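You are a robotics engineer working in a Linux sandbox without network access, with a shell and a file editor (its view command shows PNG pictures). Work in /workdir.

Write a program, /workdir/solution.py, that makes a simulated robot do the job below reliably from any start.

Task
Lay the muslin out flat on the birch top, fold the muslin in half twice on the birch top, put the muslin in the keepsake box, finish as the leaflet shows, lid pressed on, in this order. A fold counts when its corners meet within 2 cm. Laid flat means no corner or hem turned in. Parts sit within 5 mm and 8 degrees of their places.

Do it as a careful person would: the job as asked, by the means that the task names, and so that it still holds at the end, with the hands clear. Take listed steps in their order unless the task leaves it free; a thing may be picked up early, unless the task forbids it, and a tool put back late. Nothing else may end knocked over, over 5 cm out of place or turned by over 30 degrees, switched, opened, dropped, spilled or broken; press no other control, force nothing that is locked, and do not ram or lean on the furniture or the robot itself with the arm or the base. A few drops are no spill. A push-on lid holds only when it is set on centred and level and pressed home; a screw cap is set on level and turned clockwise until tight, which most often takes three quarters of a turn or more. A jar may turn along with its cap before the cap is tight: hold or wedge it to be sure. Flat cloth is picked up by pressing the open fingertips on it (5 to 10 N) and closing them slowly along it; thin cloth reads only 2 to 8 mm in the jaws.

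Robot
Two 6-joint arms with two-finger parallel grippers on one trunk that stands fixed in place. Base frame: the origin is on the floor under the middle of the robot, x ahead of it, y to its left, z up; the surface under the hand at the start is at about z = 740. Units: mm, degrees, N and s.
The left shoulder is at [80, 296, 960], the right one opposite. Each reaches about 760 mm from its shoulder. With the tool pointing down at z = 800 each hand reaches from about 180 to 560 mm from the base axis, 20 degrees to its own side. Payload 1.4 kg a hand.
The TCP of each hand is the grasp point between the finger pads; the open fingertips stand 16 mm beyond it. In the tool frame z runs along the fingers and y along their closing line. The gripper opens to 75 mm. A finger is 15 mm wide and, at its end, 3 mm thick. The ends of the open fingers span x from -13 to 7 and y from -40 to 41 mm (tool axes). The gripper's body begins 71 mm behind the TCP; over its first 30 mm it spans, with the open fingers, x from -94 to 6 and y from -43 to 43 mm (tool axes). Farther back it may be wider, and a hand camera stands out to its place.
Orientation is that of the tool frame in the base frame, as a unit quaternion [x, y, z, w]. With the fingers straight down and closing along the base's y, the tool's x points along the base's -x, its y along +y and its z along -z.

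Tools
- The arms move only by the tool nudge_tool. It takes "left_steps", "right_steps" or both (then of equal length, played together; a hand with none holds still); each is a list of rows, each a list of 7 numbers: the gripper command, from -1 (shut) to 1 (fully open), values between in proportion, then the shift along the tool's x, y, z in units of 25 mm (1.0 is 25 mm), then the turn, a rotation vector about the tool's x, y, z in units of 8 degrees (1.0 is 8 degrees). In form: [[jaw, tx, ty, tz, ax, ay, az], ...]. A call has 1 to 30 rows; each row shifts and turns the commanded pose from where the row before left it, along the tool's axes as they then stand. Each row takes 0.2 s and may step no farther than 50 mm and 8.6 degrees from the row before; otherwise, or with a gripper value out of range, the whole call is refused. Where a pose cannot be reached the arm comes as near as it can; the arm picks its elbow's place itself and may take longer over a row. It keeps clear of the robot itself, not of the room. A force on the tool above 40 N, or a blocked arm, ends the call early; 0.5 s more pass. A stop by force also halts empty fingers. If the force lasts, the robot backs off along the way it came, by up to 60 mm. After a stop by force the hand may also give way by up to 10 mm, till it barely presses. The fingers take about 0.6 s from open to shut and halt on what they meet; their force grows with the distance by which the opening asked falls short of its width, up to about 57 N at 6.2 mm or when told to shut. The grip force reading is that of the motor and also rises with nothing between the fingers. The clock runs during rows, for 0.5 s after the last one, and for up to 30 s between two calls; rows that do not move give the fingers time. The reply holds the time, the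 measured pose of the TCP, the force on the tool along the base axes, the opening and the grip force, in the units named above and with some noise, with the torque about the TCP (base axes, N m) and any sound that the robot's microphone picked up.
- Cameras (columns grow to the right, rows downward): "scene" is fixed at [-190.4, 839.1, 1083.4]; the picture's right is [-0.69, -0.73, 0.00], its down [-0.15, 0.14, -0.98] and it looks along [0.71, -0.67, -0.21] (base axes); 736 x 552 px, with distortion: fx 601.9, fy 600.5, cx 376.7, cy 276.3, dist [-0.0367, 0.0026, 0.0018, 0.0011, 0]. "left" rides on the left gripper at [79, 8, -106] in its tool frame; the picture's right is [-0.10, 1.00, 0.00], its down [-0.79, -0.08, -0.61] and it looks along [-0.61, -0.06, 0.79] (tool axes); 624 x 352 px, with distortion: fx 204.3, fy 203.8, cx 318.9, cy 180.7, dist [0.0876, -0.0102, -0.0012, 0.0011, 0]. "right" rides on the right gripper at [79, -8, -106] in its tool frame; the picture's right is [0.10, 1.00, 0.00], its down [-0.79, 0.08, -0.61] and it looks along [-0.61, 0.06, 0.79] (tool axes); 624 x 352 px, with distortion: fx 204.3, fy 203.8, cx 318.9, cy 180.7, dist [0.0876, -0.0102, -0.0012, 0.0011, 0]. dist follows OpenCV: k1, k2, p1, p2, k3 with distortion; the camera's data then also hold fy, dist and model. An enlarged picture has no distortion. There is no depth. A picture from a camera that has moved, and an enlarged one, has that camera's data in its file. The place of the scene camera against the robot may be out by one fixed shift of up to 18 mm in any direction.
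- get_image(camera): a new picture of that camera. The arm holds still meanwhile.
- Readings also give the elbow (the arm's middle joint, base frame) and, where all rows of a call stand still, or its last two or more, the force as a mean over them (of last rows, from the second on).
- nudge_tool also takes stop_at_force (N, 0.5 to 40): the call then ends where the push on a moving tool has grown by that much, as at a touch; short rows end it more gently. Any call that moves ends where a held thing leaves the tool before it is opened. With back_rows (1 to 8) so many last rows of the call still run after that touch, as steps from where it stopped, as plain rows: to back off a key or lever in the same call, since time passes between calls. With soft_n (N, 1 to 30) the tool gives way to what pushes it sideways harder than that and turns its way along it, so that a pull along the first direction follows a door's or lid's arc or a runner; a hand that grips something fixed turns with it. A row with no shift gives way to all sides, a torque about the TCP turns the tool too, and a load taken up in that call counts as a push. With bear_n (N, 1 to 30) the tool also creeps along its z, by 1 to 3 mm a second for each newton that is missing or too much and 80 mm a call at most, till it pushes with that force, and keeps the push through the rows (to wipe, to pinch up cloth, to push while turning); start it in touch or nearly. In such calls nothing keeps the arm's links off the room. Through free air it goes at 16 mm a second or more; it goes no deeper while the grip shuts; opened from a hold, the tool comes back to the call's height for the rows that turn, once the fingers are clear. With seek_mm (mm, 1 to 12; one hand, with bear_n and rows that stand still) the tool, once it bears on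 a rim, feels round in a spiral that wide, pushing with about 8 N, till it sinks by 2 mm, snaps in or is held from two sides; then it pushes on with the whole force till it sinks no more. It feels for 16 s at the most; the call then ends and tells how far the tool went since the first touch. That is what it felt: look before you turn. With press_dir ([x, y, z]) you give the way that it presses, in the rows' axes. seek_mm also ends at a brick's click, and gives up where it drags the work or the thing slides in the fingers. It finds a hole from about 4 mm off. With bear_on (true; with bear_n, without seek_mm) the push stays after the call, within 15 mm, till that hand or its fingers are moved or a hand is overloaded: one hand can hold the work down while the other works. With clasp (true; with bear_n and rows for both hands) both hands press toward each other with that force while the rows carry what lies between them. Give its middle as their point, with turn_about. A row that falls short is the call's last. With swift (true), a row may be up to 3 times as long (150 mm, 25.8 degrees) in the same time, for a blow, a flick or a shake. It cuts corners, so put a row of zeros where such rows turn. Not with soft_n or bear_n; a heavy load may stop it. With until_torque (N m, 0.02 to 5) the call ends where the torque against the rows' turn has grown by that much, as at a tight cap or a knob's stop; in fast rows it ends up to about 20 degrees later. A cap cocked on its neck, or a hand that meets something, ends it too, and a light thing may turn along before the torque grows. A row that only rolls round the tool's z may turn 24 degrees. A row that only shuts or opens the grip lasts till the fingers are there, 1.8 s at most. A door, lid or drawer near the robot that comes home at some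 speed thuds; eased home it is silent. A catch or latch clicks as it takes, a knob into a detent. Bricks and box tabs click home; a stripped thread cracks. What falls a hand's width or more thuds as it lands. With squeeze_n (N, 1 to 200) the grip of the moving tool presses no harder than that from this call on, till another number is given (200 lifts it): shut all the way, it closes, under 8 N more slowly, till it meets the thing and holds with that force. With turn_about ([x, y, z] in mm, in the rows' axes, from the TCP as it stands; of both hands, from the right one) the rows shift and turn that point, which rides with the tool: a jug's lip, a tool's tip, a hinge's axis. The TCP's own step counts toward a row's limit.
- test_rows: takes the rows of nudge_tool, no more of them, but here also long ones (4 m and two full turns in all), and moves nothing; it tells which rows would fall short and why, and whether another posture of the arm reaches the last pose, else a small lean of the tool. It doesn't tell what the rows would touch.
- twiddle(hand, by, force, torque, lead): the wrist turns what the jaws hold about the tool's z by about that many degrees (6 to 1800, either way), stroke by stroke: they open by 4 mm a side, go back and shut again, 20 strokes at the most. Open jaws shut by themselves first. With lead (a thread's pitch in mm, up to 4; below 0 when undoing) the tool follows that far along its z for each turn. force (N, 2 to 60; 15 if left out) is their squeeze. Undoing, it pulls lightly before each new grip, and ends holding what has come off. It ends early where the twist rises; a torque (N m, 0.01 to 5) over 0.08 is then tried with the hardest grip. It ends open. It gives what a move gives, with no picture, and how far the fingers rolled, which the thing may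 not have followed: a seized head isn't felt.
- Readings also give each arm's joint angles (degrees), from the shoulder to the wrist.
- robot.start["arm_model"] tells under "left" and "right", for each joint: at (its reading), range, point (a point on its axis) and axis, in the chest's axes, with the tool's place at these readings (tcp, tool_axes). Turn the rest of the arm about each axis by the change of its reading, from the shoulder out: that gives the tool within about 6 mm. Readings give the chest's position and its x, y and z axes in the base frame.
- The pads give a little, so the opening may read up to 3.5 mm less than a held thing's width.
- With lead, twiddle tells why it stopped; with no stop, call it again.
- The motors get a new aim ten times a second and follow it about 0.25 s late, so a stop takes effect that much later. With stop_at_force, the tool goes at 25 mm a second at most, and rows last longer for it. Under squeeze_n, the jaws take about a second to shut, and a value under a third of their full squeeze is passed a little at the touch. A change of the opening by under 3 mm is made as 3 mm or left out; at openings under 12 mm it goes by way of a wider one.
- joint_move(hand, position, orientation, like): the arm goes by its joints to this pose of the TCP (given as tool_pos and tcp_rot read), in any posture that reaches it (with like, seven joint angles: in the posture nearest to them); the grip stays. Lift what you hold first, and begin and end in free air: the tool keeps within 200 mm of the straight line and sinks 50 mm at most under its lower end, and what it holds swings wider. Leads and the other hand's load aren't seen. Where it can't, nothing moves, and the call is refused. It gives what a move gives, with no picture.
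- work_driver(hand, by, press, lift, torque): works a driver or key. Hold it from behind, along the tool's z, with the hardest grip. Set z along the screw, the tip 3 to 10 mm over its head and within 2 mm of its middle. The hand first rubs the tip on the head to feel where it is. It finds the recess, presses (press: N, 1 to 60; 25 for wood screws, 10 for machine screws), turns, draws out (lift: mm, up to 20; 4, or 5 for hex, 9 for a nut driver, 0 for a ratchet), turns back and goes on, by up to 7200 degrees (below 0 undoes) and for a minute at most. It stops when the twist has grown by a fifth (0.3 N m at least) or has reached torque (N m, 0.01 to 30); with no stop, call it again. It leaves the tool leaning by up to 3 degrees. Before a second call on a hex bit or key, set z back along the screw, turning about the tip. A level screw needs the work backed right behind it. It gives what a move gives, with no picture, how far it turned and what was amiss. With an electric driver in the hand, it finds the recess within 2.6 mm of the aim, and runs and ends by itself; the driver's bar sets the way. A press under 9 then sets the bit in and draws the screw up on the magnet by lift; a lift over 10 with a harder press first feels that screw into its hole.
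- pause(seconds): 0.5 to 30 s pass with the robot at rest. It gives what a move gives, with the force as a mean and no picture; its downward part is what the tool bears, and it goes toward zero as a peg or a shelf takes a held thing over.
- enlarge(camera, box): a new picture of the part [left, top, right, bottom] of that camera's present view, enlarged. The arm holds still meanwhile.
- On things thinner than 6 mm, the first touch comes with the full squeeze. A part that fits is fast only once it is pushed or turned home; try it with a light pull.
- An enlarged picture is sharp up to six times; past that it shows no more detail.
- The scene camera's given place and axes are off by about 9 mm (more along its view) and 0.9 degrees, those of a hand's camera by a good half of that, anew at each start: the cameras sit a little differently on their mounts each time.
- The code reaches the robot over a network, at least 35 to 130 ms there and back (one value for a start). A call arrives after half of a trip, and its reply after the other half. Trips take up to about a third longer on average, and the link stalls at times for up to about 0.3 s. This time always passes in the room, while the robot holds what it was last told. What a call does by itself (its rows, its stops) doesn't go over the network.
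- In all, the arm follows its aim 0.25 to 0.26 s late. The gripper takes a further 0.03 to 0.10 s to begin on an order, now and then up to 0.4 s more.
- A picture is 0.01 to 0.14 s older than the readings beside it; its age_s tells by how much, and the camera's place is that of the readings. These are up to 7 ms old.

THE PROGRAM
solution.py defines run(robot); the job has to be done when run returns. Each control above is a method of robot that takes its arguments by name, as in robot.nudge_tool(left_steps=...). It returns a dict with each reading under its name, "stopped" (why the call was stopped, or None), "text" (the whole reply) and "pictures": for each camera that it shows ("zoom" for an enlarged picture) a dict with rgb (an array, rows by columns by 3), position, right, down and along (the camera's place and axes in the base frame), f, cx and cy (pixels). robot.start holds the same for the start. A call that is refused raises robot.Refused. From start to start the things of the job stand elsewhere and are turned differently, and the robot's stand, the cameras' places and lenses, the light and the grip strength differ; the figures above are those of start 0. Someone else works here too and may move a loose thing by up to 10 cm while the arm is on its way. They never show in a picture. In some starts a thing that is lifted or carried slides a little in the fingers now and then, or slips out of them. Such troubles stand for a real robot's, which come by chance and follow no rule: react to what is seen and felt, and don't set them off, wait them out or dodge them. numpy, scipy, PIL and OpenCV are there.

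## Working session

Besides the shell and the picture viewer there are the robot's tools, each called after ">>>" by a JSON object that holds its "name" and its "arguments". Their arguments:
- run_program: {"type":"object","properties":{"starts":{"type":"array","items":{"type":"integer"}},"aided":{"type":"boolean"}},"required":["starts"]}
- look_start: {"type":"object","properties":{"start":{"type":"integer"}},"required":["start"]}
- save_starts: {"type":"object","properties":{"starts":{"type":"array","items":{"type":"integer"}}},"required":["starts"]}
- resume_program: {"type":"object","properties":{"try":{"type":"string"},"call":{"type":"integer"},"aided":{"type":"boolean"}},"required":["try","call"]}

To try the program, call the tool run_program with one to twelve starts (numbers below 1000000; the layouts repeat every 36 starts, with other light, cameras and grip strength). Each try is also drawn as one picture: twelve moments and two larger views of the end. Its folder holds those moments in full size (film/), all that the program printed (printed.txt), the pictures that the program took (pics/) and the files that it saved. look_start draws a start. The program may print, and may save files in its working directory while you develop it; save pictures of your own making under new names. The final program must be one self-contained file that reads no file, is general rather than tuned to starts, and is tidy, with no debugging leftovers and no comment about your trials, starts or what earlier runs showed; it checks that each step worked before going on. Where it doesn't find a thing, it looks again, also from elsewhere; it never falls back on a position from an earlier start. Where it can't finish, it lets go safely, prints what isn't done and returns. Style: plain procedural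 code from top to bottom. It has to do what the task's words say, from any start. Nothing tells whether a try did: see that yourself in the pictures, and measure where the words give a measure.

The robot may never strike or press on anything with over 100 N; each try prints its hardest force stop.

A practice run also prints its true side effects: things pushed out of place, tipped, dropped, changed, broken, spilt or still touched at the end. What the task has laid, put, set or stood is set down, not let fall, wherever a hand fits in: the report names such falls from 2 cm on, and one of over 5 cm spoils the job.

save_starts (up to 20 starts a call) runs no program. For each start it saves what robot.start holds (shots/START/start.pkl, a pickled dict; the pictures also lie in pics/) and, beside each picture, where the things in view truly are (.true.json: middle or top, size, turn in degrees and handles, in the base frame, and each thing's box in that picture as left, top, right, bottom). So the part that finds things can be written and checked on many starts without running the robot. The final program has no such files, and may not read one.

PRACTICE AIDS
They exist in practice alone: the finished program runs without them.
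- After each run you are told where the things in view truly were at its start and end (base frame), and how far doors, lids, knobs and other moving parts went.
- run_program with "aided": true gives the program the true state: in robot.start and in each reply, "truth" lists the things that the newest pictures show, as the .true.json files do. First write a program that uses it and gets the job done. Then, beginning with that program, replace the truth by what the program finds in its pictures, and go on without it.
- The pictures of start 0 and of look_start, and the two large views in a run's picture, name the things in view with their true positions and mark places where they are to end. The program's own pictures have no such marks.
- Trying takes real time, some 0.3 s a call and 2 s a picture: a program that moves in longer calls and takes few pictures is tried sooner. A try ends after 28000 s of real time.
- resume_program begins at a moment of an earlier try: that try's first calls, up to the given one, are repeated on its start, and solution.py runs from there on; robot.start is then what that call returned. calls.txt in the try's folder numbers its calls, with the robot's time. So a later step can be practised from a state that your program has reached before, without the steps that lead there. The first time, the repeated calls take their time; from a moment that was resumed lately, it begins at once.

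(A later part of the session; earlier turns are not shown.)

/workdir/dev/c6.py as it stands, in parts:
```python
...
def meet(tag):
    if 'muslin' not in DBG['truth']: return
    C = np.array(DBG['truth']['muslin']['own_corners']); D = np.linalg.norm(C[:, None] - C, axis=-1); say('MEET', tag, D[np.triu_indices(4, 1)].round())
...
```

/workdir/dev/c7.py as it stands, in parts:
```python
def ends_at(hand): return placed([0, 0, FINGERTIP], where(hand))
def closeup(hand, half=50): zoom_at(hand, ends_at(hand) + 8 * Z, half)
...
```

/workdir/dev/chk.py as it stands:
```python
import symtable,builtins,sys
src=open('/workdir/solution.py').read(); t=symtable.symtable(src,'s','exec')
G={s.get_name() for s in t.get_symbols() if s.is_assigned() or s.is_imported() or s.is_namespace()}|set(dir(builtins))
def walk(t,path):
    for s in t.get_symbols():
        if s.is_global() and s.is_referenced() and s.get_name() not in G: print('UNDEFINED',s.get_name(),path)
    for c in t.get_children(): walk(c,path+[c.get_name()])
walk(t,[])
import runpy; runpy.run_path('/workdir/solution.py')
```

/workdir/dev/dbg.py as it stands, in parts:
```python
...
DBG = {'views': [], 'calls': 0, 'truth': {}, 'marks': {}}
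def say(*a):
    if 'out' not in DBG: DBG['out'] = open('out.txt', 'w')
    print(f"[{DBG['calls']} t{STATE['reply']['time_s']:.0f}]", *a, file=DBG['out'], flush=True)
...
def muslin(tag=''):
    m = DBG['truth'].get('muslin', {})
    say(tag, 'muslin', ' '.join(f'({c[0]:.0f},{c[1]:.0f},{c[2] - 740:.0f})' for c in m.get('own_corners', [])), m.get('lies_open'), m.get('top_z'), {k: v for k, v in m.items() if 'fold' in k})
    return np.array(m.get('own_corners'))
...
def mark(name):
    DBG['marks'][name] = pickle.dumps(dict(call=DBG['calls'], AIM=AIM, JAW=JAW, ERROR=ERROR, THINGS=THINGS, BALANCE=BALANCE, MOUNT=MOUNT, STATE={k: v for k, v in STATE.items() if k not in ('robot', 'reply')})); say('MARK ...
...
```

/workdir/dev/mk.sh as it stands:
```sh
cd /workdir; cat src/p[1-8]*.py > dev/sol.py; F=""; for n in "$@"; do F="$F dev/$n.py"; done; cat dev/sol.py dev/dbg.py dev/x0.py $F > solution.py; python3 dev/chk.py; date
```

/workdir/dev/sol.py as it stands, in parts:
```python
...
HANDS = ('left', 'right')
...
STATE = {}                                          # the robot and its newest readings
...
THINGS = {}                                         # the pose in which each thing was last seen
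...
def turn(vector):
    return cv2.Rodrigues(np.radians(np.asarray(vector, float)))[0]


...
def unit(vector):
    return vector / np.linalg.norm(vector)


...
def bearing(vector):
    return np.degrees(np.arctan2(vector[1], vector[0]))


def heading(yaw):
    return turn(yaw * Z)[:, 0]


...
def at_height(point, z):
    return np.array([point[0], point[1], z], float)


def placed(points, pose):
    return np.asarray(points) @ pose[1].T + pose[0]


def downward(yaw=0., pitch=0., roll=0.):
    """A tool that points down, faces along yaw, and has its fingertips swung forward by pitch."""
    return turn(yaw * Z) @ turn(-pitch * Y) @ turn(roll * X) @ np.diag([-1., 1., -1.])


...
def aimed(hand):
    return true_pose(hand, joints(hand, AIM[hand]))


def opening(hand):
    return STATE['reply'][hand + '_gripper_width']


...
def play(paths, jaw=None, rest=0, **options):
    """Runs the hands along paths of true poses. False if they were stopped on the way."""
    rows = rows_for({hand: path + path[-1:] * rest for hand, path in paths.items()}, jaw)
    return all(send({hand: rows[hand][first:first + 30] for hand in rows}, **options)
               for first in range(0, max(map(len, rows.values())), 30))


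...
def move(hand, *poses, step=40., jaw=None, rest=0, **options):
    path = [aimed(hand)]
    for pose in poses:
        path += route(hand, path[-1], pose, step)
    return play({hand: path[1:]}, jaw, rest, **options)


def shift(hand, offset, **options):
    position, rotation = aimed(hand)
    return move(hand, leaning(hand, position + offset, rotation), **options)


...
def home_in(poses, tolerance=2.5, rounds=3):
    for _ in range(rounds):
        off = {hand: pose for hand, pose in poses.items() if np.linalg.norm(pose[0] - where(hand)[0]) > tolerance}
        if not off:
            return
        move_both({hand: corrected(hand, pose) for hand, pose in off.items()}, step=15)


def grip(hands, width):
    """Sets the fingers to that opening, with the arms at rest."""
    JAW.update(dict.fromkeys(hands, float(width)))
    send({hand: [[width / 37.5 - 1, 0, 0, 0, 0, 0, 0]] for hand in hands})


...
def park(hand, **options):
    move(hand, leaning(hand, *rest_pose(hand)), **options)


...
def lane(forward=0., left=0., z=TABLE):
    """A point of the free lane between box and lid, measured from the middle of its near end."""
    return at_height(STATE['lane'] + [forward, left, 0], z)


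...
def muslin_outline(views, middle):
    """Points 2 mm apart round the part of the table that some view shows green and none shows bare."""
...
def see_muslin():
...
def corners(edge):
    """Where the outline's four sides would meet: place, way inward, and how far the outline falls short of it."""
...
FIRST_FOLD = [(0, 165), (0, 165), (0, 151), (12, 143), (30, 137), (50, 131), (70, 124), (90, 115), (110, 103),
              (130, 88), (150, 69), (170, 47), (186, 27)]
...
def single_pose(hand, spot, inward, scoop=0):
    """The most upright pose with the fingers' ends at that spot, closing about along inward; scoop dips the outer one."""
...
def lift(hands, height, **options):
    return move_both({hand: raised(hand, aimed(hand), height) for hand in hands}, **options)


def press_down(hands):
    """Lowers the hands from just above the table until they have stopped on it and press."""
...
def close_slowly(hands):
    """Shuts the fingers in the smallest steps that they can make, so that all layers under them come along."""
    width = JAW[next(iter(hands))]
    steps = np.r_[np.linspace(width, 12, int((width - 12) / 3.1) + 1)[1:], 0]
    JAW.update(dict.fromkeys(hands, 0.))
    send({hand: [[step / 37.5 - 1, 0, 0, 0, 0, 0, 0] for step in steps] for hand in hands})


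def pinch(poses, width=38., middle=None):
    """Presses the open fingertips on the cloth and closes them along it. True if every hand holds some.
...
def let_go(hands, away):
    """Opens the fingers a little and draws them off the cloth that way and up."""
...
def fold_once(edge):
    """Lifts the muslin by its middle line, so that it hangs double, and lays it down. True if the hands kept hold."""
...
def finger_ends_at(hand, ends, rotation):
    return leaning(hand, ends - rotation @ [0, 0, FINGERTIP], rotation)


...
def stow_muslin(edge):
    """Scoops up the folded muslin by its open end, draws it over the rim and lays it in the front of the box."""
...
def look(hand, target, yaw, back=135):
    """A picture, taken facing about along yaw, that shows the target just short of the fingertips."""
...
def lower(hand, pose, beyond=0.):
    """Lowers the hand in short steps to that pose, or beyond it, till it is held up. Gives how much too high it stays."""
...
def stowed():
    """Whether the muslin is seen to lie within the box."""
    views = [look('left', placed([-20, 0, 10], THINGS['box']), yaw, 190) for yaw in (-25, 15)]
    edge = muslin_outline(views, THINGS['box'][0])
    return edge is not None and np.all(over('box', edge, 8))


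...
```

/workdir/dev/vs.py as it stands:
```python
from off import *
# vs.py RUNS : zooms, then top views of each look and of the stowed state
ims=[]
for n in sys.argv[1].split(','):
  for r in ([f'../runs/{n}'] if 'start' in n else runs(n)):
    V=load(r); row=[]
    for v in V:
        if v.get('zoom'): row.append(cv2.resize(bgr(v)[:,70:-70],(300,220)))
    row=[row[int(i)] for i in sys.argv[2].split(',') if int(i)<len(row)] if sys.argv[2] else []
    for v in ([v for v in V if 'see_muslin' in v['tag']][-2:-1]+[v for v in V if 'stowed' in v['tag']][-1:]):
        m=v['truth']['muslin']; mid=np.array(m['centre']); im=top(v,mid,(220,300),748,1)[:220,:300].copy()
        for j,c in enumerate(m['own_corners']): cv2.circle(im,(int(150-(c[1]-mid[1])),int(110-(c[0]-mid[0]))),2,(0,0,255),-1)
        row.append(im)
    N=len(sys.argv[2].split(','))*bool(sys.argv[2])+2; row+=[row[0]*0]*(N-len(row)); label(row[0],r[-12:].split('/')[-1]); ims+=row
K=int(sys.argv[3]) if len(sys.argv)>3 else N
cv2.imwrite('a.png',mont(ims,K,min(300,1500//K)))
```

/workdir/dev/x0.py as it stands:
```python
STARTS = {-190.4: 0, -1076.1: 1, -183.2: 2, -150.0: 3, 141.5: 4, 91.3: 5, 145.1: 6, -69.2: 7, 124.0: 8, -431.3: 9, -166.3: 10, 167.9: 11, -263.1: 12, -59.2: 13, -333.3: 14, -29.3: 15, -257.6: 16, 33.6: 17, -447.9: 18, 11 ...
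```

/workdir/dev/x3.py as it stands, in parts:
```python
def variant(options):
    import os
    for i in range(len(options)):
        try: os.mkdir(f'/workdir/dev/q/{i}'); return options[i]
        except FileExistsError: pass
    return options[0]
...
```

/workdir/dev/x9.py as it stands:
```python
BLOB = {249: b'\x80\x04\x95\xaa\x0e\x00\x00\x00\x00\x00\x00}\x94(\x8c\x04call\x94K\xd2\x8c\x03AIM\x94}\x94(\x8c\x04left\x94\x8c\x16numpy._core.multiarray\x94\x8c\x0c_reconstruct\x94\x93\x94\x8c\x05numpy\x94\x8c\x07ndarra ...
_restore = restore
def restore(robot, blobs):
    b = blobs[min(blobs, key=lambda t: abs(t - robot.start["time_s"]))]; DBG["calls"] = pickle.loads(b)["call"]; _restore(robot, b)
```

```bash
cd /workdir && for r in runs/10[3-6]_*; do echo == $r; grep -E "variant|pinch|lip|MEET|hung|laid|in muslin|look|!!|Error" $r/out.txt | grep -v MARK | cut -c1-150; done; cd dev; python3 vs.py 103,104,105,106 0,1,2
```

```text
== runs/103_start1
[253 t315] variant (46, 18, 7, (46, 18, 12, 0.62))
[256 t316] look 8 muslin (434,229,1) (437,-42,1) (430,-46,3) (429,230,1) 0.5 754.0 {}
[256 t316] MEET start [271. 275.   5.   8. 272. 276.]
[264 t336]   pinch True [(2.4, 6.7), (75.0, 0.0)] (array([364., -30., 756.]), 2, 7)
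[266 t336] pinched muslin (438,209,1) (410,-56,3) (414,-57,1) (432,211,2) 0.45 760.0 {}
[269 t340]    lip 23 end [371.1 181.2 740. ] start [363.3 -74.5 740. ]
[278 t350] look 9 muslin (449,172,1) (429,191,25) (440,169,19) (441,177,2) 0.25 775.0 {}
[278 t350] MEET twice [37. 20.  9. 25. 29. 19.]
[286 t371]   pinch True [(3.0, 9.9), (75.0, 0.0)] (array([396., 173., 756.]), 3, 12)
[288 t371] pinched muslin (445,174,1) (421,176,16) (434,179,21) (436,178,1) 0.24 766.0 {}
[295 t385] in muslin (428,272,1) (390,447,24) (400,440,23) (409,247,1) 0.37 814.0 {}
[295 t385] MEET stowed [181. 172.  31.  12. 202. 194.]
== runs/104_start35
[307 t359] variant (46, 14, 4, (46, 14, 7, 0.62))
[310 t360] look 9 muslin (435,218,4) (409,-56,1) (415,-57,4) (438,218,5) 0.49 765.0 {}
[310 t360] MEET start [275. 276.   3.   7. 276. 276.]
[318 t380]   pinch True [(3.7, 7.1), (74.8, 0.1)] (array([348., -39., 756.]), -4, 4)
[320 t380] pinched muslin (438,196,3) (379,-65,3) (396,-66,26) (441,196,4) 0.46 766.0 {}
[323 t384]    lip 29 end [372.9 163.9 740. ] start [348.  -83.6 740. ]
[331 t398] look 10 muslin (442,157,1) (429,164,24) (444,171,1) (445,157,2) 0.26 764.0 {}
[331 t398] MEET twice [27. 14.  3. 28. 28. 14.]
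[340 t418]   pinch True [(2.1, 56.3), (74.8, 0.0)] (array([392., 161., 756.]), -7, 7)
[342 t418] pinched muslin (440,163,1) (430,164,12) (430,174,10) (443,163,2) 0.24 771.0 {}
[349 t432] in muslin (424,301,1) (418,449,15) (419,452,5) (423,307,2) 0.33 813.0 {}
[349 t432] MEET stowed [149. 151.   6.  10. 143. 145.]
== runs/105_start3
[234 t282] variant (38, 12, 7, (38, 12, 12, 0.62))
[237 t283] look 7 muslin (432,221,1) (426,-53,1) (429,-53,10) (433,212,10) 0.49 759.0 {}
[237 t283] MEET start [274. 274.  13.   9. 265. 265.]
[245 t302]   pinch True [(1.7, 8.5), (74.9, 0.0)] (array([361., -44., 756.]), 0, 7)
[247 t302] pinched muslin (431,216,1) (424,-56,1) (421,-61,8) (432,207,10) 0.48 754.0 {}
[250 t306]    lip 7 end [357.5 186.8 740. ] start [365.2 -81.4 740. ]
[258 t316] look 8 muslin (426,191,1) (462,46,9) (421,191,5) (426,181,10) 0.32 772.0 {}
[258 t316] MEET twice [150.   6.  13. 151. 140.  12.]
[266 t331]   pinch True [(1.7, 55.9), (74.9, 0.1)] (array([371., 181., 756.]), 0, 12)
[268 t331] pinched muslin (426,192,1) (462,50,10) (417,192,13) (427,181,11) 0.31 772.0 {}
[275 t344] in muslin (397,282,1) (436,305,46) (415,421,5) (370,312,9) 0.31 820.0 {}
[275 t344] MEET stowed [ 64. 140.  41. 125.  76. 118.]
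== runs/106_start2
[210 t249] variant (46, 18, 3, (46, 20, 5, 0.62))
[213 t250] look 6 muslin (438,228,7) (432,-45,2) (416,-45,3) (434,227,5) 0.5 767.0 {}
[213 t250] MEET start [273. 274.   5.  16. 272. 273.]
[221 t270]   pinch True [(3.5, 10.5), (74.8, 0.0)] (array([364., -28., 756.]), -1, 3)
[223 t270] pinched muslin (441,208,7) (410,-51,17) (398,-28,11) (436,208,5) 0.45 766.0 {}
[226 t274]    lip 37 end [383.6 162.5 740. ] start [365.7 -76.5 740. ]
[234 t283] look 7 muslin (456,157,5) (449,167,11) (421,151,17) (450,157,3) 0.25 777.0 {}
[234 t283] MEET twice [14. 37.  6. 33. 13. 33.]
[242 t303]   pinch True [(3.2, 6.3), (74.8, 0.1)] (array([403., 149., 756.]), -4, 5)
[244 t303] pinched muslin (442,152,23) (440,148,13) (416,149,27) (440,151,16) 0.23 773.0 {}
[251 t320] in muslin (418,485,7) (409,495,8) (381,490,15) (413,479,5) 0.24 772.0 {}
[251 t320] MEET stowed [13. 38.  8. 29. 17. 35.]
```

View /workdir/dev/a.png

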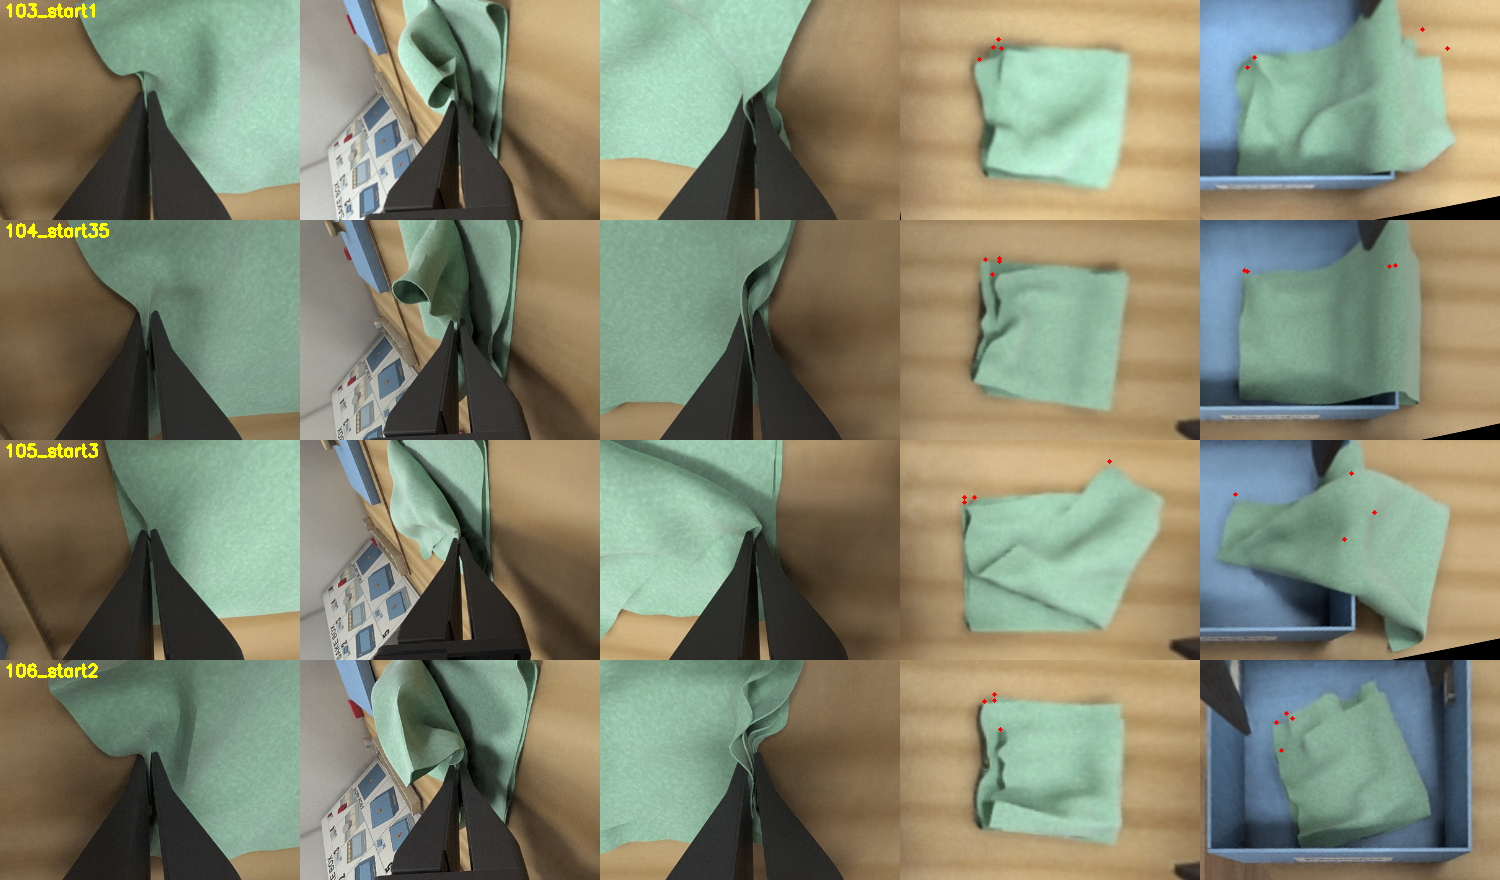

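```bash
cd /workdir
cat > dev/e58.py <<'E'
def tips_to(p, yaw, pitch=0, roll=0): return finger_ends_at('left', np.array(p, float), downward(yaw, pitch, roll))
def hover(spot, yaw, z, w=46):
    move('left', tips_to(spot + 80 * Z, yaw), tips_to(spot + (z + 14) * Z, yaw), jaw=w); home_in({'left': tips_to(spot + (z + 14) * Z, yaw)}, 1.5); lower('left', tips_to(spot + z * Z, yaw)); closeup('left', 130)
    close_slowly(['left']); say('   hover', opening('left'), ends_at('left') - spot)
def middle_line(edge):
    found = corners(edge); near, far = ((found[e, 'left'][0] + found[e, 'right'][0]) / 2 for e in (-1, 1)); return near, far, unit(far - near)
def stow(spot, yaw):
    hover(spot, yaw, 4); rot = aimed('left')[1]
    play({'left': [tips_to(spot + r * heading(yaw + 90) * (1 if abs(yaw) < 45 else -1) + h * Z, yaw) for r, h in ((0, 20), (-5, 45), (-15, 75), (-30, 105), (-40, 135), (-40, 165))]}, rest=2); closeup('left', 250); muslin('hung'); say('   w', opening('left'))
    box = THINGS['box']; yaw = bearing(box[1][:, 0])
    move('left', *[tips_to(placed([-15, y, h], box), yaw) for y, h in ((-170, 190), (-110, 190), (-70, 175), (-40, 150), (-15, 120), (10, 90), (30, 60), (45, 35), (55, 18))], step=22); muslin('laid')
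    grip(['left'], 30); lift(['left'], 110, step=20); stowed()
def main(robot):
    restore(robot, BLOB); v = variant(VARIANTS); say('variant', v)
    views, edge = see_muslin(); meet('start'); near, far, ahead = middle_line(edge); yaw = bearing(ahead); along = heading(yaw + 90); park('right')
    if v[0] == 'A':
        for side in v[1]:
            pinch({'left': single_pose('left', far - 13 * ahead if side == 'f' else near + 10 * ahead, along)}, v[2]); shift('left', 10 * Z, rest=1); closeup('left', 200); muslin('tent'); grip(['left'], 30); lift(['left'], 60)
            edge = muslin_outline([look('left', (near + far) / 2, 0, 200)], near); near, far, _ = middle_line(edge)
        spot = (near + far) / 2; hover(spot, yaw, 4, 40)
        way = [(0, 60), (-10, 100), (-40, 140), (-80, 165)] + [(run - 80, h) for run, h in FIRST_FOLD]
        play({'left': [tips_to(spot + r * along + (h - 16) * Z, yaw) for r, h in way[:5]]}, rest=2); muslin('hung'); say('   w', opening('left'))
        play({'left': [tips_to(spot + r * along + (h - 16) * Z, yaw) for r, h in way[5:]]}); let_go(['left'], 0 * X)
        DBG['meet'] = 'twice'; views, edge = see_muslin(); mark('twice')
        found = corners(edge); near, far = found[-1, 'left'][0], found[1, 'left'][0]; yaw = bearing(far - near); park('right'); stow((near + far) / 2 - 8 * heading(yaw + 90), yaw)
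    else:
        spot = (near + far) / 2
        move('left', tips_to(spot + 80 * Z, yaw), tips_to(spot + 14 * Z, yaw), jaw=75); home_in({'left': tips_to(spot + 14 * Z, yaw)}, 2); press_down(['left']); shift('left', v[1] * Z); closeup('left', 250)
        a = aimed('left'); move('left', (a[0] + lane(150) - spot, turn((-90 - yaw) * Z) @ a[1]), step=v[2], rest=1); closeup('left', 250); muslin('twisted'); lift(['left'], 100, step=20)
        DBG['meet'] = 'turned'; views, edge = see_muslin()
        fold_once(edge); DBG['meet'] = 'twice'; views, edge = see_muslin(); mark('twice')
        found = corners(edge); l, r = found[-1, 'left'][0], found[-1, 'right'][0]; yaw = bearing(r - l); park('right'); stow((l + r) / 2 + 8 * heading(yaw + 90), yaw)
VARIANTS = [('A', 'fn', 38), ('B', 8, 3), ('A', 'nf', 38), ('B', 12, 6)]
E
bash dev/mk.sh x1 x3 c5 c6 c7 x9 e58; rm -rf dev/q; mkdir dev/q; chmod 777 dev/q
```

```text
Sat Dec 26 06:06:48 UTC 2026
```

>>> {"name": "resume_program", "arguments": {"try": "075_start1", "call": 253, "aided": true}}

```text
start 1: the program ran to its end; ended at 418 s after 71 calls; force stops 0; side effects: none; picture: runs/107_start1/film.png
truly, at the start (base frame, mm): muslin middle [498.0, 35.0, 757.0], its own corners [[409.0, 68.0, 747.0], [444.0, -17.0, 741.0], [557.0, -56.0, 743.0], [523.0, 100.0, 742.0]], 26% lying open; birch top top [536.0, -5.0, 740.0], turned -90.0 degrees; keepsake box inside top [375.0, 315.0, 744.0], turned -90.0 degrees; little tray middle [573.0, -213.0, 756.0], turned -110.0 degrees; tooth tin middle [591.0, -372.0, 758.0], turned -119.0 degrees; toy brick middle [407.0, -381.0, 758.0], turned 104.0 degrees; keepsake lid middle [345.0, -224.0, 769.0], turned -7.0 degrees; keepsake box middle [375.0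, 315.0, 775.0], turned -90.0 degrees; lid board middle [435.0, -260.0, 743.0], turned -91.0 degrees
truly, at the end (base frame, mm): muslin middle [363.0, 442.0, 749.0], its own corners [[442.0, 403.0, 747.0], [428.0, 389.0, 745.0], [428.0, 372.0, 750.0], [421.0, 374.0, 744.0]], 26% lying open; birch top top [536.0, -5.0, 740.0], turned -90.0 degrees; keepsake box inside top [376.0, 424.0, 744.0], turned -89.0 degrees; little tray middle [573.0, -213.0, 756.0], turned -110.0 degrees; tooth tin middle [591.0, -372.0, 758.0], turned -119.0 degrees; toy brick middle [407.0, -381.0, 758.0], turned 104.0 degrees; keepsake lid middle [313.0, -235.0, 769.0], turned 1.0 degrees; keepsake box middle [376.0, 424.0, 775.0], turned -89.0 degrees; lid board middle [435.0, -260.0, 743.0], turned -91.0 degrees; leaflet middle [749.0, 470.0, 873.0], turned -90.0 degrees
truly, parts that move: pink kit box left side turns from 90 (shut) to 0 (open) degrees: -0 at the start, -0 to -0 on the way, -0 at the end; pink kit box left back ear turns from 90 (shut) to 0 (open) degrees: 0 at the start, 0 to 0 on the way, 0 at the end; pink kit box left front ear turns from 90 (shut) to 0 (open) degrees: -0 at the start, -0 to -0 on the way, -0 at the end; pink kit box left lid wing turns from 90 (shut) to 0 (open) degrees: 0 at the start, 0 to 0 on the way, 0 at the end; pink kit box back wall turns from 90 (shut) to 0 (open) degrees: -0 at the start, -0 to -0 on the way, -0 at the end; pink kit box front wall turns from 90 (shut) to 0 (open) degrees: -0 at the start, -0 to -0 on the way, -0 at the end; pink kit box lid turns from 90 (shut) to 0 (open) degrees: -0 at the start, -0 to -0 on the way, -0 at the end
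```

>>> {"name": "resume_program", "arguments": {"try": "075_start35", "call": 307, "aided": true}}

```text
start 35: the program ran to its end; ended at 444 s after 55 calls; force stops 0; side effects: none; picture: runs/108_start35/film.png
truly, at the start (base frame, mm): muslin middle [454.0, 30.0, 763.0], its own corners [[376.0, 71.0, 746.0], [406.0, -23.0, 741.0], [516.0, -47.0, 756.0], [452.0, 115.0, 752.0]], 20% lying open; birch top top [536.0, -5.0, 740.0], turned -90.0 degrees; keepsake box inside top [375.0, 315.0, 744.0], turned -90.0 degrees; little tray middle [566.0, -232.0, 756.0], turned -89.0 degrees; tooth tin middle [583.0, -402.0, 758.0], turned -150.0 degrees; toy brick middle [373.0, -413.0, 756.0], turned 175.0 degrees; keepsake lid middle [392.0, -242.0, 769.0], turned -89.0 degrees; room light switch middle [300.0, -483.0, 1150.0], slid to -0.0 (shut 0.0, open 4.0); keepsake box middle [375.0, 315.0, 775.0], turned -90.0 degrees; lid board middle [441.0, -266.0, 743.0], turned -89.0 degrees
truly, at the end (base frame, mm): muslin middle [359.0, 452.0, 757.0], its own corners [[431.0, 391.0, 745.0], [401.0, 380.0, 747.0], [423.0, 385.0, 752.0], [395.0, 488.0, 744.0]], 22% lying open; birch top top [536.0, -5.0, 740.0], turned -90.0 degrees; keepsake box inside top [378.0, 422.0, 744.0], turned -90.0 degrees; little tray middle [566.0, -232.0, 756.0], turned -89.0 degrees; tooth tin middle [583.0, -403.0, 758.0], turned -150.0 degrees; toy brick middle [373.0, -413.0, 756.0], turned 175.0 degrees; keepsake lid middle [310.0, -241.0, 769.0], turned -90.0 degrees; keepsake box middle [378.0, 422.0, 775.0], turned -90.0 degrees; room light switch middle [300.0, -483.0, 1150.0], slid to -0.0 (shut 0.0, open 4.0); lid board middle [441.0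, -266.0, 743.0], turned -89.0 degrees; leaflet middle [749.0, 470.0, 873.0], turned -90.0 degrees
truly, parts that move: room light switch slides from 0 (shut) to 4 (open) mm: -0 at the start, -0 to -0 on the way, -0 at the end; pink kit box lid flap turns from 90 (shut) to 0 (open) degrees: 0 at the start, 0 to 0 on the way, 0 at the end
```

>>> {"name": "resume_program", "arguments": {"try": "075_start3", "call": 234, "aided": true}}

```text
start 3: the program ran to its end; ended at 384 s after 71 calls; force stops 0; side effects: none; picture: runs/109_start3/film.png
truly, at the start (base frame, mm): muslin middle [482.0, 32.0, 761.0], its own corners [[398.0, 53.0, 746.0], [441.0, -11.0, 741.0], [567.0, 3.0, 741.0], [490.0, 116.0, 741.0]], 23% lying open; birch top top [536.0, -5.0, 740.0], turned -90.0 degrees; keepsake box inside top [375.0, 315.0, 744.0], turned -90.0 degrees; little tray middle [563.0, -213.0, 756.0], turned -88.0 degrees; tooth tin middle [542.0, -375.0, 758.0], turned -169.0 degrees; toy brick middle [612.0, -378.0, 755.0], turned 0.0 degrees; keepsake lid middle [381.0, -191.0, 769.0], turned -14.0 degrees; room light switch middle [300.0, -483.0, 1150.0], slid to -0.0 (shut 0.0, open 4.0); keepsake box middle [375.0, 315.0, 775.0], turned -90.0 degrees; lid board middle [438.0, -248.0, 743.0], turned -88.0 degrees
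truly, at the end (base frame, mm): muslin middle [355.0, 386.0, 758.0], its own corners [[301.0, 291.0, 828.0], [410.0, 324.0, 773.0], [422.0, 354.0, 753.0], [418.0, 356.0, 744.0]], 30% lying open; birch top top [536.0, -5.0, 740.0], turned -90.0 degrees; keepsake box inside top [378.0, 424.0, 744.0], turned -90.0 degrees; little tray middle [563.0, -213.0, 756.0], turned -88.0 degrees; tooth tin middle [542.0, -375.0, 758.0], turned -169.0 degrees; toy brick middle [612.0, -378.0, 755.0], turned 0.0 degrees; keepsake lid middle [311.0, -242.0, 769.0], turned 0.0 degrees; keepsake box middle [378.0, 424.0, 775.0], turned -90.0 degrees; room light switch middle [300.0, -483.0, 1150.0], slid to -0.0 (shut 0.0, open 4.0); lid board middle [438.0, -248.0, 743.0], turned -88.0 degrees; leaflet middle [749.0, 470.0, 873.0], turned -90.0 degrees
truly, parts that move: room light switch slides from 0 (shut) to 4 (open) mm: -0 at the start, -0 to -0 on the way, -0 at the end; pink kit box left lid wing turns from 90 (shut) to 0 (open) degrees: 0 at the start, 0 to 0 on the way, 0 at the end; pink kit box lid turns from 90 (shut) to 0 (open) degrees: -0 at the start, -0 to -0 on the way, -0 at the end
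```

>>> {"name": "resume_program", "arguments": {"try": "075_start2", "call": 210, "aided": true}}

```text
start 2: the program ran to its end; ended at 328 s after 54 calls; force stops 0; side effects: none; picture: runs/110_start2/film.png
truly, at the start (base frame, mm): muslin middle [455.0, 46.0, 760.0], its own corners [[371.0, 82.0, 749.0], [409.0, -1.0, 741.0], [529.0, 8.0, 742.0], [467.0, 124.0, 741.0]], 22% lying open; birch top top [536.0, -5.0, 740.0], turned -90.0 degrees; keepsake box inside top [375.0, 315.0, 744.0], turned -90.0 degrees; little tray middle [561.0, -171.0, 756.0], turned -114.0 degrees; tooth tin middle [568.0, -422.0, 756.0], turned 80.0 degrees; toy brick middle [460.0, -394.0, 758.0], turned -90.0 degrees; keepsake lid middle [348.0, -226.0, 769.0], turned 95.0 degrees; keepsake box middle [375.0, 315.0, 775.0], turned -90.0 degrees; lid board middle [440.0, -275.0, 743.0], turned -90.0 degrees
truly, at the end (base frame, mm): muslin middle [353.0, 394.0, 762.0], its own corners [[407.0, 363.0, 745.0], [423.0, 361.0, 745.0], [335.0, 323.0, 820.0], [273.0, 324.0, 782.0]], 31% lying open; birch top top [536.0, -5.0, 740.0], turned -90.0 degrees; keepsake box inside top [377.0, 423.0, 744.0], turned -90.0 degrees; little tray middle [561.0, -171.0, 756.0], turned -114.0 degrees; tooth tin middle [568.0, -422.0, 756.0], turned 81.0 degrees; toy brick middle [460.0, -394.0, 758.0], turned -90.0 degrees; keepsake lid middle [313.0, -242.0, 768.0], turned 90.0 degrees; keepsake box middle [377.0, 423.0, 775.0], turned -90.0 degrees; lid board middle [440.0, -275.0, 743.0], turned -90.0 degrees; leaflet middle [749.0, 470.0, 873.0], turned -90.0 degrees
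truly, parts that move: room light switch slides from 0 (shut) to 4 (open) mm: -0 at the start, -0 to -0 on the way, -0 at the end
```

```bash
cd /workdir && for r in runs/10[7-9]_* runs/110_*; do echo == $r; grep -E "variant|pinch|hover|tent|twisted|MEET|hung|in muslin|look|!!|Error" $r/out.txt | grep -v MARK | cut -c1-170; done; cd dev; python3 vs.py 107,108,109,110 0,1,2,3
```

```text
== runs/107_start1
[253 t315] variant ('A', 'fn', 38)
[256 t316] look 8 muslin (434,229,1) (437,-42,1) (430,-46,3) (429,230,1) 0.5 754.0 {}
[256 t316] MEET start [271. 275.   5.   8. 272. 276.]
[264 t335]   pinch True [(2.1, 10.7), (75.0, 0.1)] (array([421.,  94., 756.]), 1, 0)
[267 t336] tent muslin (446,212,1) (441,-24,1) (435,-39,3) (433,222,5) 0.48 761.0 {}
[279 t356]   pinch True [(2.7, 8.1), (75.0, 0.0)] (array([312.,  92., 756.]), 1, 0)
[282 t357] tent muslin (425,219,1) (416,-30,1) (408,-42,3) (413,227,5) 0.46 765.0 {}
[297 t373]    hover 2.1 [-1.3  0.4  2.5]
[298 t375] hung muslin (427,10,41) (413,-9,38) (410,-17,26) (413,17,26) 0.08 914.0 {}
[304 t384] look 9 muslin (432,113,4) (410,90,2) (410,79,3) (395,98,1) 0.26 767.0 {}
[304 t384] MEET twice [32. 41. 40. 11. 17. 24.]
[314 t404]    hover 2.4 [-2.7  0.4  2. ]
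[317 t406] hung muslin (423,177,47) (408,170,47) (409,160,31) (393,180,43) 0.07 923.0 {}
[324 t418] in muslin (442,403,7) (428,389,5) (428,372,10) (421,374,4) 0.26 770.0 {}
[324 t418] MEET stowed [20. 34. 36. 18. 17.  9.]
== runs/108_start35
[307 t359] variant ('B', 8, 3)
[310 t360] look 9 muslin (435,218,4) (409,-56,1) (415,-57,4) (438,218,5) 0.49 765.0 {}
[310 t360] MEET start [275. 276.   3.   7. 276. 276.]
[322 t378] twisted muslin (557,46,3) (285,23,1) (285,17,3) (558,43,3) 0.49 764.0 {}
[326 t383] look 10 muslin (556,46,3) (284,23,1) (285,18,3) (557,43,4) 0.49 764.0 {}
[326 t383] MEET turned [273. 272.   3.   5. 274. 273.]
[334 t399]   pinch True [(2.5, 6.1), (2.8, 10.8)] (array([408., 150., 756.]), -82, 32) (array([420.,  35., 755.]), 94, 44)
[341 t409] look 11 muslin (434,18,2) (431,56,1) (418,41,1) (437,21,3) 0.28 768.0 {}
[341 t409] MEET twice [38. 28.  4. 20. 36. 28.]
[352 t428]    hover 2.8 [-0.6  1.   3. ]
[355 t430] hung muslin (355,31,29) (351,63,28) (319,50,35) (357,36,36) 0.09 918.0 {}
[362 t444] in muslin (431,391,5) (401,380,7) (423,385,12) (395,488,4) 0.22 795.0 {}
[362 t444] MEET stowed [ 32.  12. 103.  23. 108. 107.]
== runs/109_start3
[234 t282] variant ('A', 'nf', 38)
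[237 t283] look 7 muslin (432,221,1) (426,-53,1) (429,-53,10) (433,212,10) 0.49 759.0 {}
[237 t283] MEET start [274. 274.  13.   9. 265. 265.]
[245 t302]   pinch True [(2.6, 9.0), (74.9, 0.1)] (array([312.,  84., 756.]), -1, 0)
[248 t303] tent muslin (418,217,1) (408,-45,1) (409,-44,12) (416,208,11) 0.46 766.0 {}
[259 t318]   pinch True [(2.6, 56.0), (74.9, 0.0)] (array([409.,  89., 756.]), -1, 0)
[262 t319] tent muslin (426,207,1) (422,-30,1) (423,-29,10) (426,184,11) 0.43 769.0 {}
[278 t340]    hover 2.6 [0.3 0.6 3.9]
[279 t342] hung muslin (413,-1,24) (407,0,25) (431,-19,50) (411,16,49) 0.09 921.0 {}
[285 t351] look 8 muslin (417,73,1) (417,72,2) (437,88,6) (416,101,0) 0.27 778.0 {}
[285 t351] MEET twice [ 1. 25. 28. 26. 29. 25.]
[295 t369]    hover 2.0 [-0.8  0.8  2.6]
[298 t372] hung muslin (377,153,2) (388,154,1) (420,166,32) (415,204,34) 0.11 909.0 {}
[305 t384] in muslin (301,291,88) (410,324,33) (422,354,13) (418,356,4) 0.3 828.0 {}
[305 t384] MEET stowed [126. 156. 158.  38.  44.  10.]
== runs/110_start2
[210 t249] variant ('B', 12, 6)
[213 t250] look 6 muslin (438,228,7) (432,-45,2) (416,-45,3) (434,227,5) 0.5 767.0 {}
[213 t250] MEET start [273. 274.   5.  16. 272. 273.]
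[224 t267] twisted muslin (542,143,6) (319,0,3) (312,12,3) (535,149,4) 0.46 777.0 {}
[228 t272] look 7 muslin (542,143,6) (316,-1,3) (309,11,3) (535,149,4) 0.47 776.0 {}
[228 t272] MEET turned [268. 268.   9.  14. 265. 265.]
[237 t290]   pinch True [(2.3, 6.4), (2.0, 6.1)] (array([367., 165., 756.]), -55, 32) (array([431.,  65., 756.]), 121, 38)
[244 t300] look 8 muslin (437,47,5) (427,24,1) (428,146,1) (463,124,29) 0.31 773.0 {}
[244 t300] MEET twice [ 25.  99.  85. 122. 110.  50.]
[254 t313]    hover 1.7 [-1.6  1.3  2.3]
[257 t315] hung muslin (347,41,25) (332,38,28) (364,143,1) (378,112,6) 0.1 909.0 {}
[264 t328] in muslin (407,363,5) (423,361,5) (335,323,80) (273,324,42) 0.31 825.0 {}
[264 t328] MEET stowed [ 16. 111. 144. 122. 159.  73.]
```

View /workdir/dev/a.png

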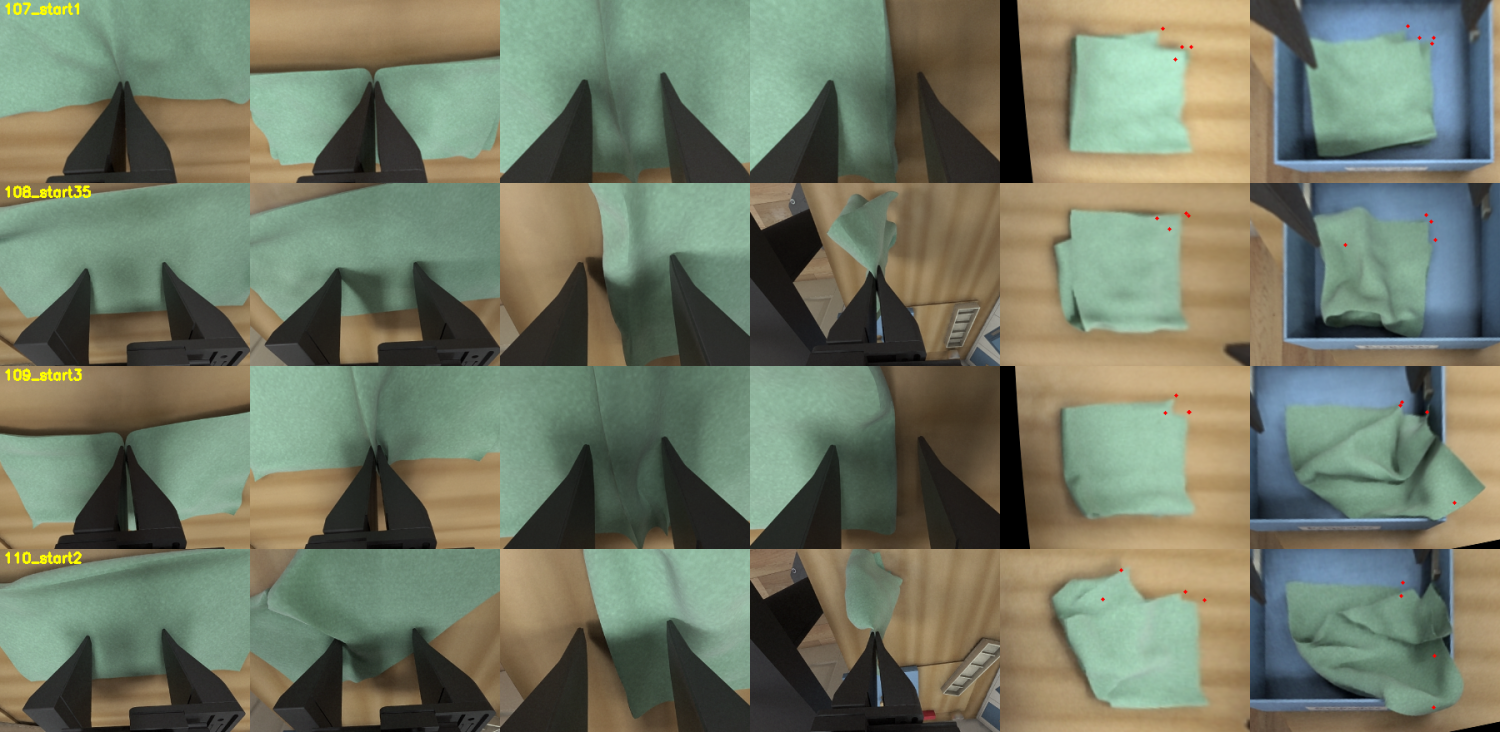

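```bash
cd /workdir
cat > dev/e59.py <<'E'
def tips_to(p, yaw, pitch=0, roll=0): return finger_ends_at('left', np.array(p, float), downward(yaw, pitch, roll))
def main(robot):
    restore(robot, BLOB); v = variant(VARIANTS); say('variant', v); w, depth, scoop, part = v
    views, edge = see_muslin(); meet('start'); found = corners(edge)
    right, left = ((1 - part) * found[-1, hand][0] + part * found[1, hand][0] for hand in HANDS[::-1]); along = unit(left - right); yaw = bearing(along) - 90; park('right')
    pinch({'left': single_pose('left', left - depth * along, -along, scoop)}, w); closeup('left', 130); muslin('pinched')
    o = lane(115, 70); P = lambda way: {'left': [tips_to(o - r * Y + h * Z, 0) for r, h in way]}
    here = ends_at('left'); play({'left': [tips_to(at_height(here + p * (o + 40 * Y - here), 740 + h), yaw * (1 - p)) for p, h in ((.1, 45), (.2, 80), (.35, 115), (.5, 150), (.65, 185), (.8, 220), (.9, 250), (1, 275))]}, rest=3); muslin('hung'); closeup('left', 300)
    play(P([(-25, 262), (-10, 250), (0, 240), (0, 236), (25, 229), (50, 221), (78, 211), (106, 197), (135, 176), (160, 148), (170, 125), (160, 112), (140, 106)]), rest=2); muslin('half'); closeup('left', 300)
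    play(P([(120, 101), (100, 93)]), rest=2); C = muslin('half'); free = at_height((C[1] + C[2]) / 2, 740); goal = free - 13 * Y - (1 - part) * 136 * X; here = ends_at('left')
    poses = [tips_to(at_height(here + p * (goal - here), 740 + h), 0) for p, h in ((.25, 82), (.5, 66), (.72, 48), (.9, 30), (1, 14))]
    play({'left': poses}); home_in({'left': poses[-1]}); muslin('down'); closeup('left', 200); say('   at', ends_at('left'), goal)
    grip(['left'], 40); lift(['left'], 100, step=20)
    DBG['meet'] = 'twice'; views, edge = see_muslin(); mark('twice')
    STATE['stow'] = (50, 20, 3, .6); stow_muslin(edge); stowed()
VARIANTS = [(46, 17, 3, .47), (46, 19, 1, .5), (50, 19, 3, .47), (42, 17, 3, .5)]
E
bash dev/mk.sh x1 x3 c5 c6 c7 x9 e59; rm -rf dev/q; mkdir dev/q; chmod 777 dev/q
```

```text
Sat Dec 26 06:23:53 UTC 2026
```

>>> {"name": "resume_program", "arguments": {"try": "075_start1", "call": 253, "aided": true}}

```text
start 1: the program ran to its end; ended at 385 s after 45 calls; force stops 0; side effects: none; picture: runs/111_start1/film.png
truly, at the start (base frame, mm): muslin middle [498.0, 35.0, 757.0], its own corners [[409.0, 68.0, 747.0], [444.0, -17.0, 741.0], [557.0, -56.0, 743.0], [523.0, 100.0, 742.0]], 26% lying open; birch top top [536.0, -5.0, 740.0], turned -90.0 degrees; keepsake box inside top [375.0, 315.0, 744.0], turned -90.0 degrees; little tray middle [573.0, -213.0, 756.0], turned -110.0 degrees; tooth tin middle [591.0, -372.0, 758.0], turned -119.0 degrees; toy brick middle [407.0, -381.0, 758.0], turned 104.0 degrees; keepsake lid middle [345.0, -224.0, 769.0], turned -7.0 degrees; keepsake box middle [375.0, 315.0, 775.0], turned -90.0 degrees; lid board middle [435.0, -260.0, 743.0], turned -91.0 degrees
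truly, at the end (base frame, mm): muslin middle [344.0, 426.0, 757.0], its own corners [[409.0, 480.0, 745.0], [412.0, 450.0, 756.0], [409.0, 461.0, 745.0], [403.0, 477.0, 744.0]], 20% lying open; birch top top [536.0, -5.0, 740.0], turned -90.0 degrees; keepsake box inside top [376.0, 424.0, 744.0], turned -89.0 degrees; little tray middle [573.0, -213.0, 756.0], turned -110.0 degrees; tooth tin middle [591.0, -372.0, 758.0], turned -119.0 degrees; toy brick middle [407.0, -381.0, 758.0], turned 104.0 degrees; keepsake lid middle [313.0, -235.0, 769.0], turned 1.0 degrees; keepsake box middle [376.0, 424.0, 775.0], turned -89.0 degrees; lid board middle [435.0, -260.0, 743.0], turned -91.0 degrees; leaflet middle [749.0, 470.0, 873.0], turned -90.0 degrees
truly, parts that move: pink kit box left back ear turns from 90 (shut) to 0 (open) degrees: 0 at the start, 0 to 0 on the way, 0 at the end; pink kit box left lid wing turns from 90 (shut) to 0 (open) degrees: 0 at the start, 0 to 0 on the way, 0 at the end; pink kit box left side turns from 90 (shut) to 0 (open) degrees: -0 at the start, -0 to -0 on the way, -0 at the end; pink kit box lid turns from 90 (shut) to 0 (open) degrees: -0 at the start, -0 to -0 on the way, -0 at the end; pink kit box back wall turns from 90 (shut) to 0 (open) degrees: -0 at the start, -0 to -0 on the way, -0 at the end; pink kit box left front ear turns from 90 (shut) to 0 (open) degrees: -0 at the start, -0 to -0 on the way, -0 at the end
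```

>>> {"name": "resume_program", "arguments": {"try": "075_start35", "call": 307, "aided": true}}

```text
start 35: the program ran to its end; ended at 437 s after 46 calls; force stops 0; side effects: none; picture: runs/112_start35/film.png
truly, at the start (base frame, mm): muslin middle [454.0, 30.0, 763.0], its own corners [[376.0, 71.0, 746.0], [406.0, -23.0, 741.0], [516.0, -47.0, 756.0], [452.0, 115.0, 752.0]], 20% lying open; birch top top [536.0, -5.0, 740.0], turned -90.0 degrees; keepsake box inside top [375.0, 315.0, 744.0], turned -90.0 degrees; little tray middle [566.0, -232.0, 756.0], turned -89.0 degrees; tooth tin middle [583.0, -402.0, 758.0], turned -150.0 degrees; toy brick middle [373.0, -413.0, 756.0], turned 175.0 degrees; keepsake lid middle [392.0, -242.0, 769.0], turned -89.0 degrees; room light switch middle [300.0, -483.0, 1150.0], slid to -0.0 (shut 0.0, open 4.0); keepsake box middle [375.0, 315.0, 775.0], turned -90.0 degrees; lid board middle [441.0, -266.0, 743.0], turned -89.0 degrees
truly, at the end (base frame, mm): muslin middle [363.0, 382.0, 763.0], its own corners [[380.0, 481.0, 745.0], [358.0, 452.0, 745.0], [439.0, 291.0, 771.0], [369.0, 488.0, 762.0]], 28% lying open; birch top top [536.0, -5.0, 740.0], turned -90.0 degrees; keepsake box inside top [378.0, 422.0, 744.0], turned -90.0 degrees; little tray middle [566.0, -232.0, 756.0], turned -89.0 degrees; tooth tin middle [583.0, -403.0, 758.0], turned -150.0 degrees; toy brick middle [373.0, -413.0, 756.0], turned 175.0 degrees; keepsake lid middle [310.0, -241.0, 769.0], turned -90.0 degrees; keepsake box middle [378.0, 422.0, 775.0], turned -90.0 degrees; room light switch middle [300.0, -483.0, 1150.0], slid to -0.0 (shut 0.0, open 4.0); lid board middle [441.0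, -266.0, 743.0], turned -89.0 degrees; leaflet middle [749.0, 470.0, 873.0], turned -90.0 degrees
truly, parts that move: room light switch slides from 0 (shut) to 4 (open) mm: -0 at the start, -0 to -0 on the way, -0 at the end; pink kit box lid flap turns from 90 (shut) to 0 (open) degrees: 0 at the start, 0 to 0 on the way, 0 at the end
```

>>> {"name": "resume_program", "arguments": {"try": "075_start3", "call": 234, "aided": true}}

```text
start 3: the program ran to its end; ended at 350 s after 44 calls; force stops 0; side effects: none; picture: runs/113_start3/film.png
truly, at the start (base frame, mm): muslin middle [482.0, 32.0, 761.0], its own corners [[398.0, 53.0, 746.0], [441.0, -11.0, 741.0], [567.0, 3.0, 741.0], [490.0, 116.0, 741.0]], 23% lying open; birch top top [536.0, -5.0, 740.0], turned -90.0 degrees; keepsake box inside top [375.0, 315.0, 744.0], turned -90.0 degrees; little tray middle [563.0, -213.0, 756.0], turned -88.0 degrees; tooth tin middle [542.0, -375.0, 758.0], turned -169.0 degrees; toy brick middle [612.0, -378.0, 755.0], turned 0.0 degrees; keepsake lid middle [381.0, -191.0, 769.0], turned -14.0 degrees; room light switch middle [300.0, -483.0, 1150.0], slid to -0.0 (shut 0.0, open 4.0); keepsake box middle [375.0, 315.0, 775.0], turned -90.0 degrees; lid board middle [438.0, -248.0, 743.0], turned -88.0 degrees
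truly, at the end (base frame, mm): muslin middle [341.0, 417.0, 756.0], its own corners [[404.0, 463.0, 752.0], [394.0, 456.0, 752.0], [417.0, 465.0, 745.0], [397.0, 470.0, 746.0]], 24% lying open; birch top top [536.0, -5.0, 740.0], turned -90.0 degrees; keepsake box inside top [378.0, 424.0, 744.0], turned -90.0 degrees; little tray middle [563.0, -213.0, 756.0], turned -88.0 degrees; tooth tin middle [542.0, -375.0, 758.0], turned -169.0 degrees; toy brick middle [612.0, -378.0, 755.0], turned 0.0 degrees; keepsake lid middle [311.0, -242.0, 769.0], turned 0.0 degrees; keepsake box middle [378.0, 424.0, 775.0], turned -90.0 degrees; room light switch middle [300.0, -483.0, 1150.0], slid to -0.0 (shut 0.0, open 4.0); lid board middle [438.0, -248.0, 743.0], turned -88.0 degrees; leaflet middle [749.0, 470.0, 873.0], turned -90.0 degrees
truly, parts that move: room light switch slides from 0 (shut) to 4 (open) mm: -0 at the start, -0 to -0 on the way, -0 at the end; pink kit box left lid wing turns from 90 (shut) to 0 (open) degrees: 0 at the start, 0 to 0 on the way, 0 at the end; pink kit box lid turns from 90 (shut) to 0 (open) degrees: -0 at the start, -0 to -0 on the way, -0 at the end
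```

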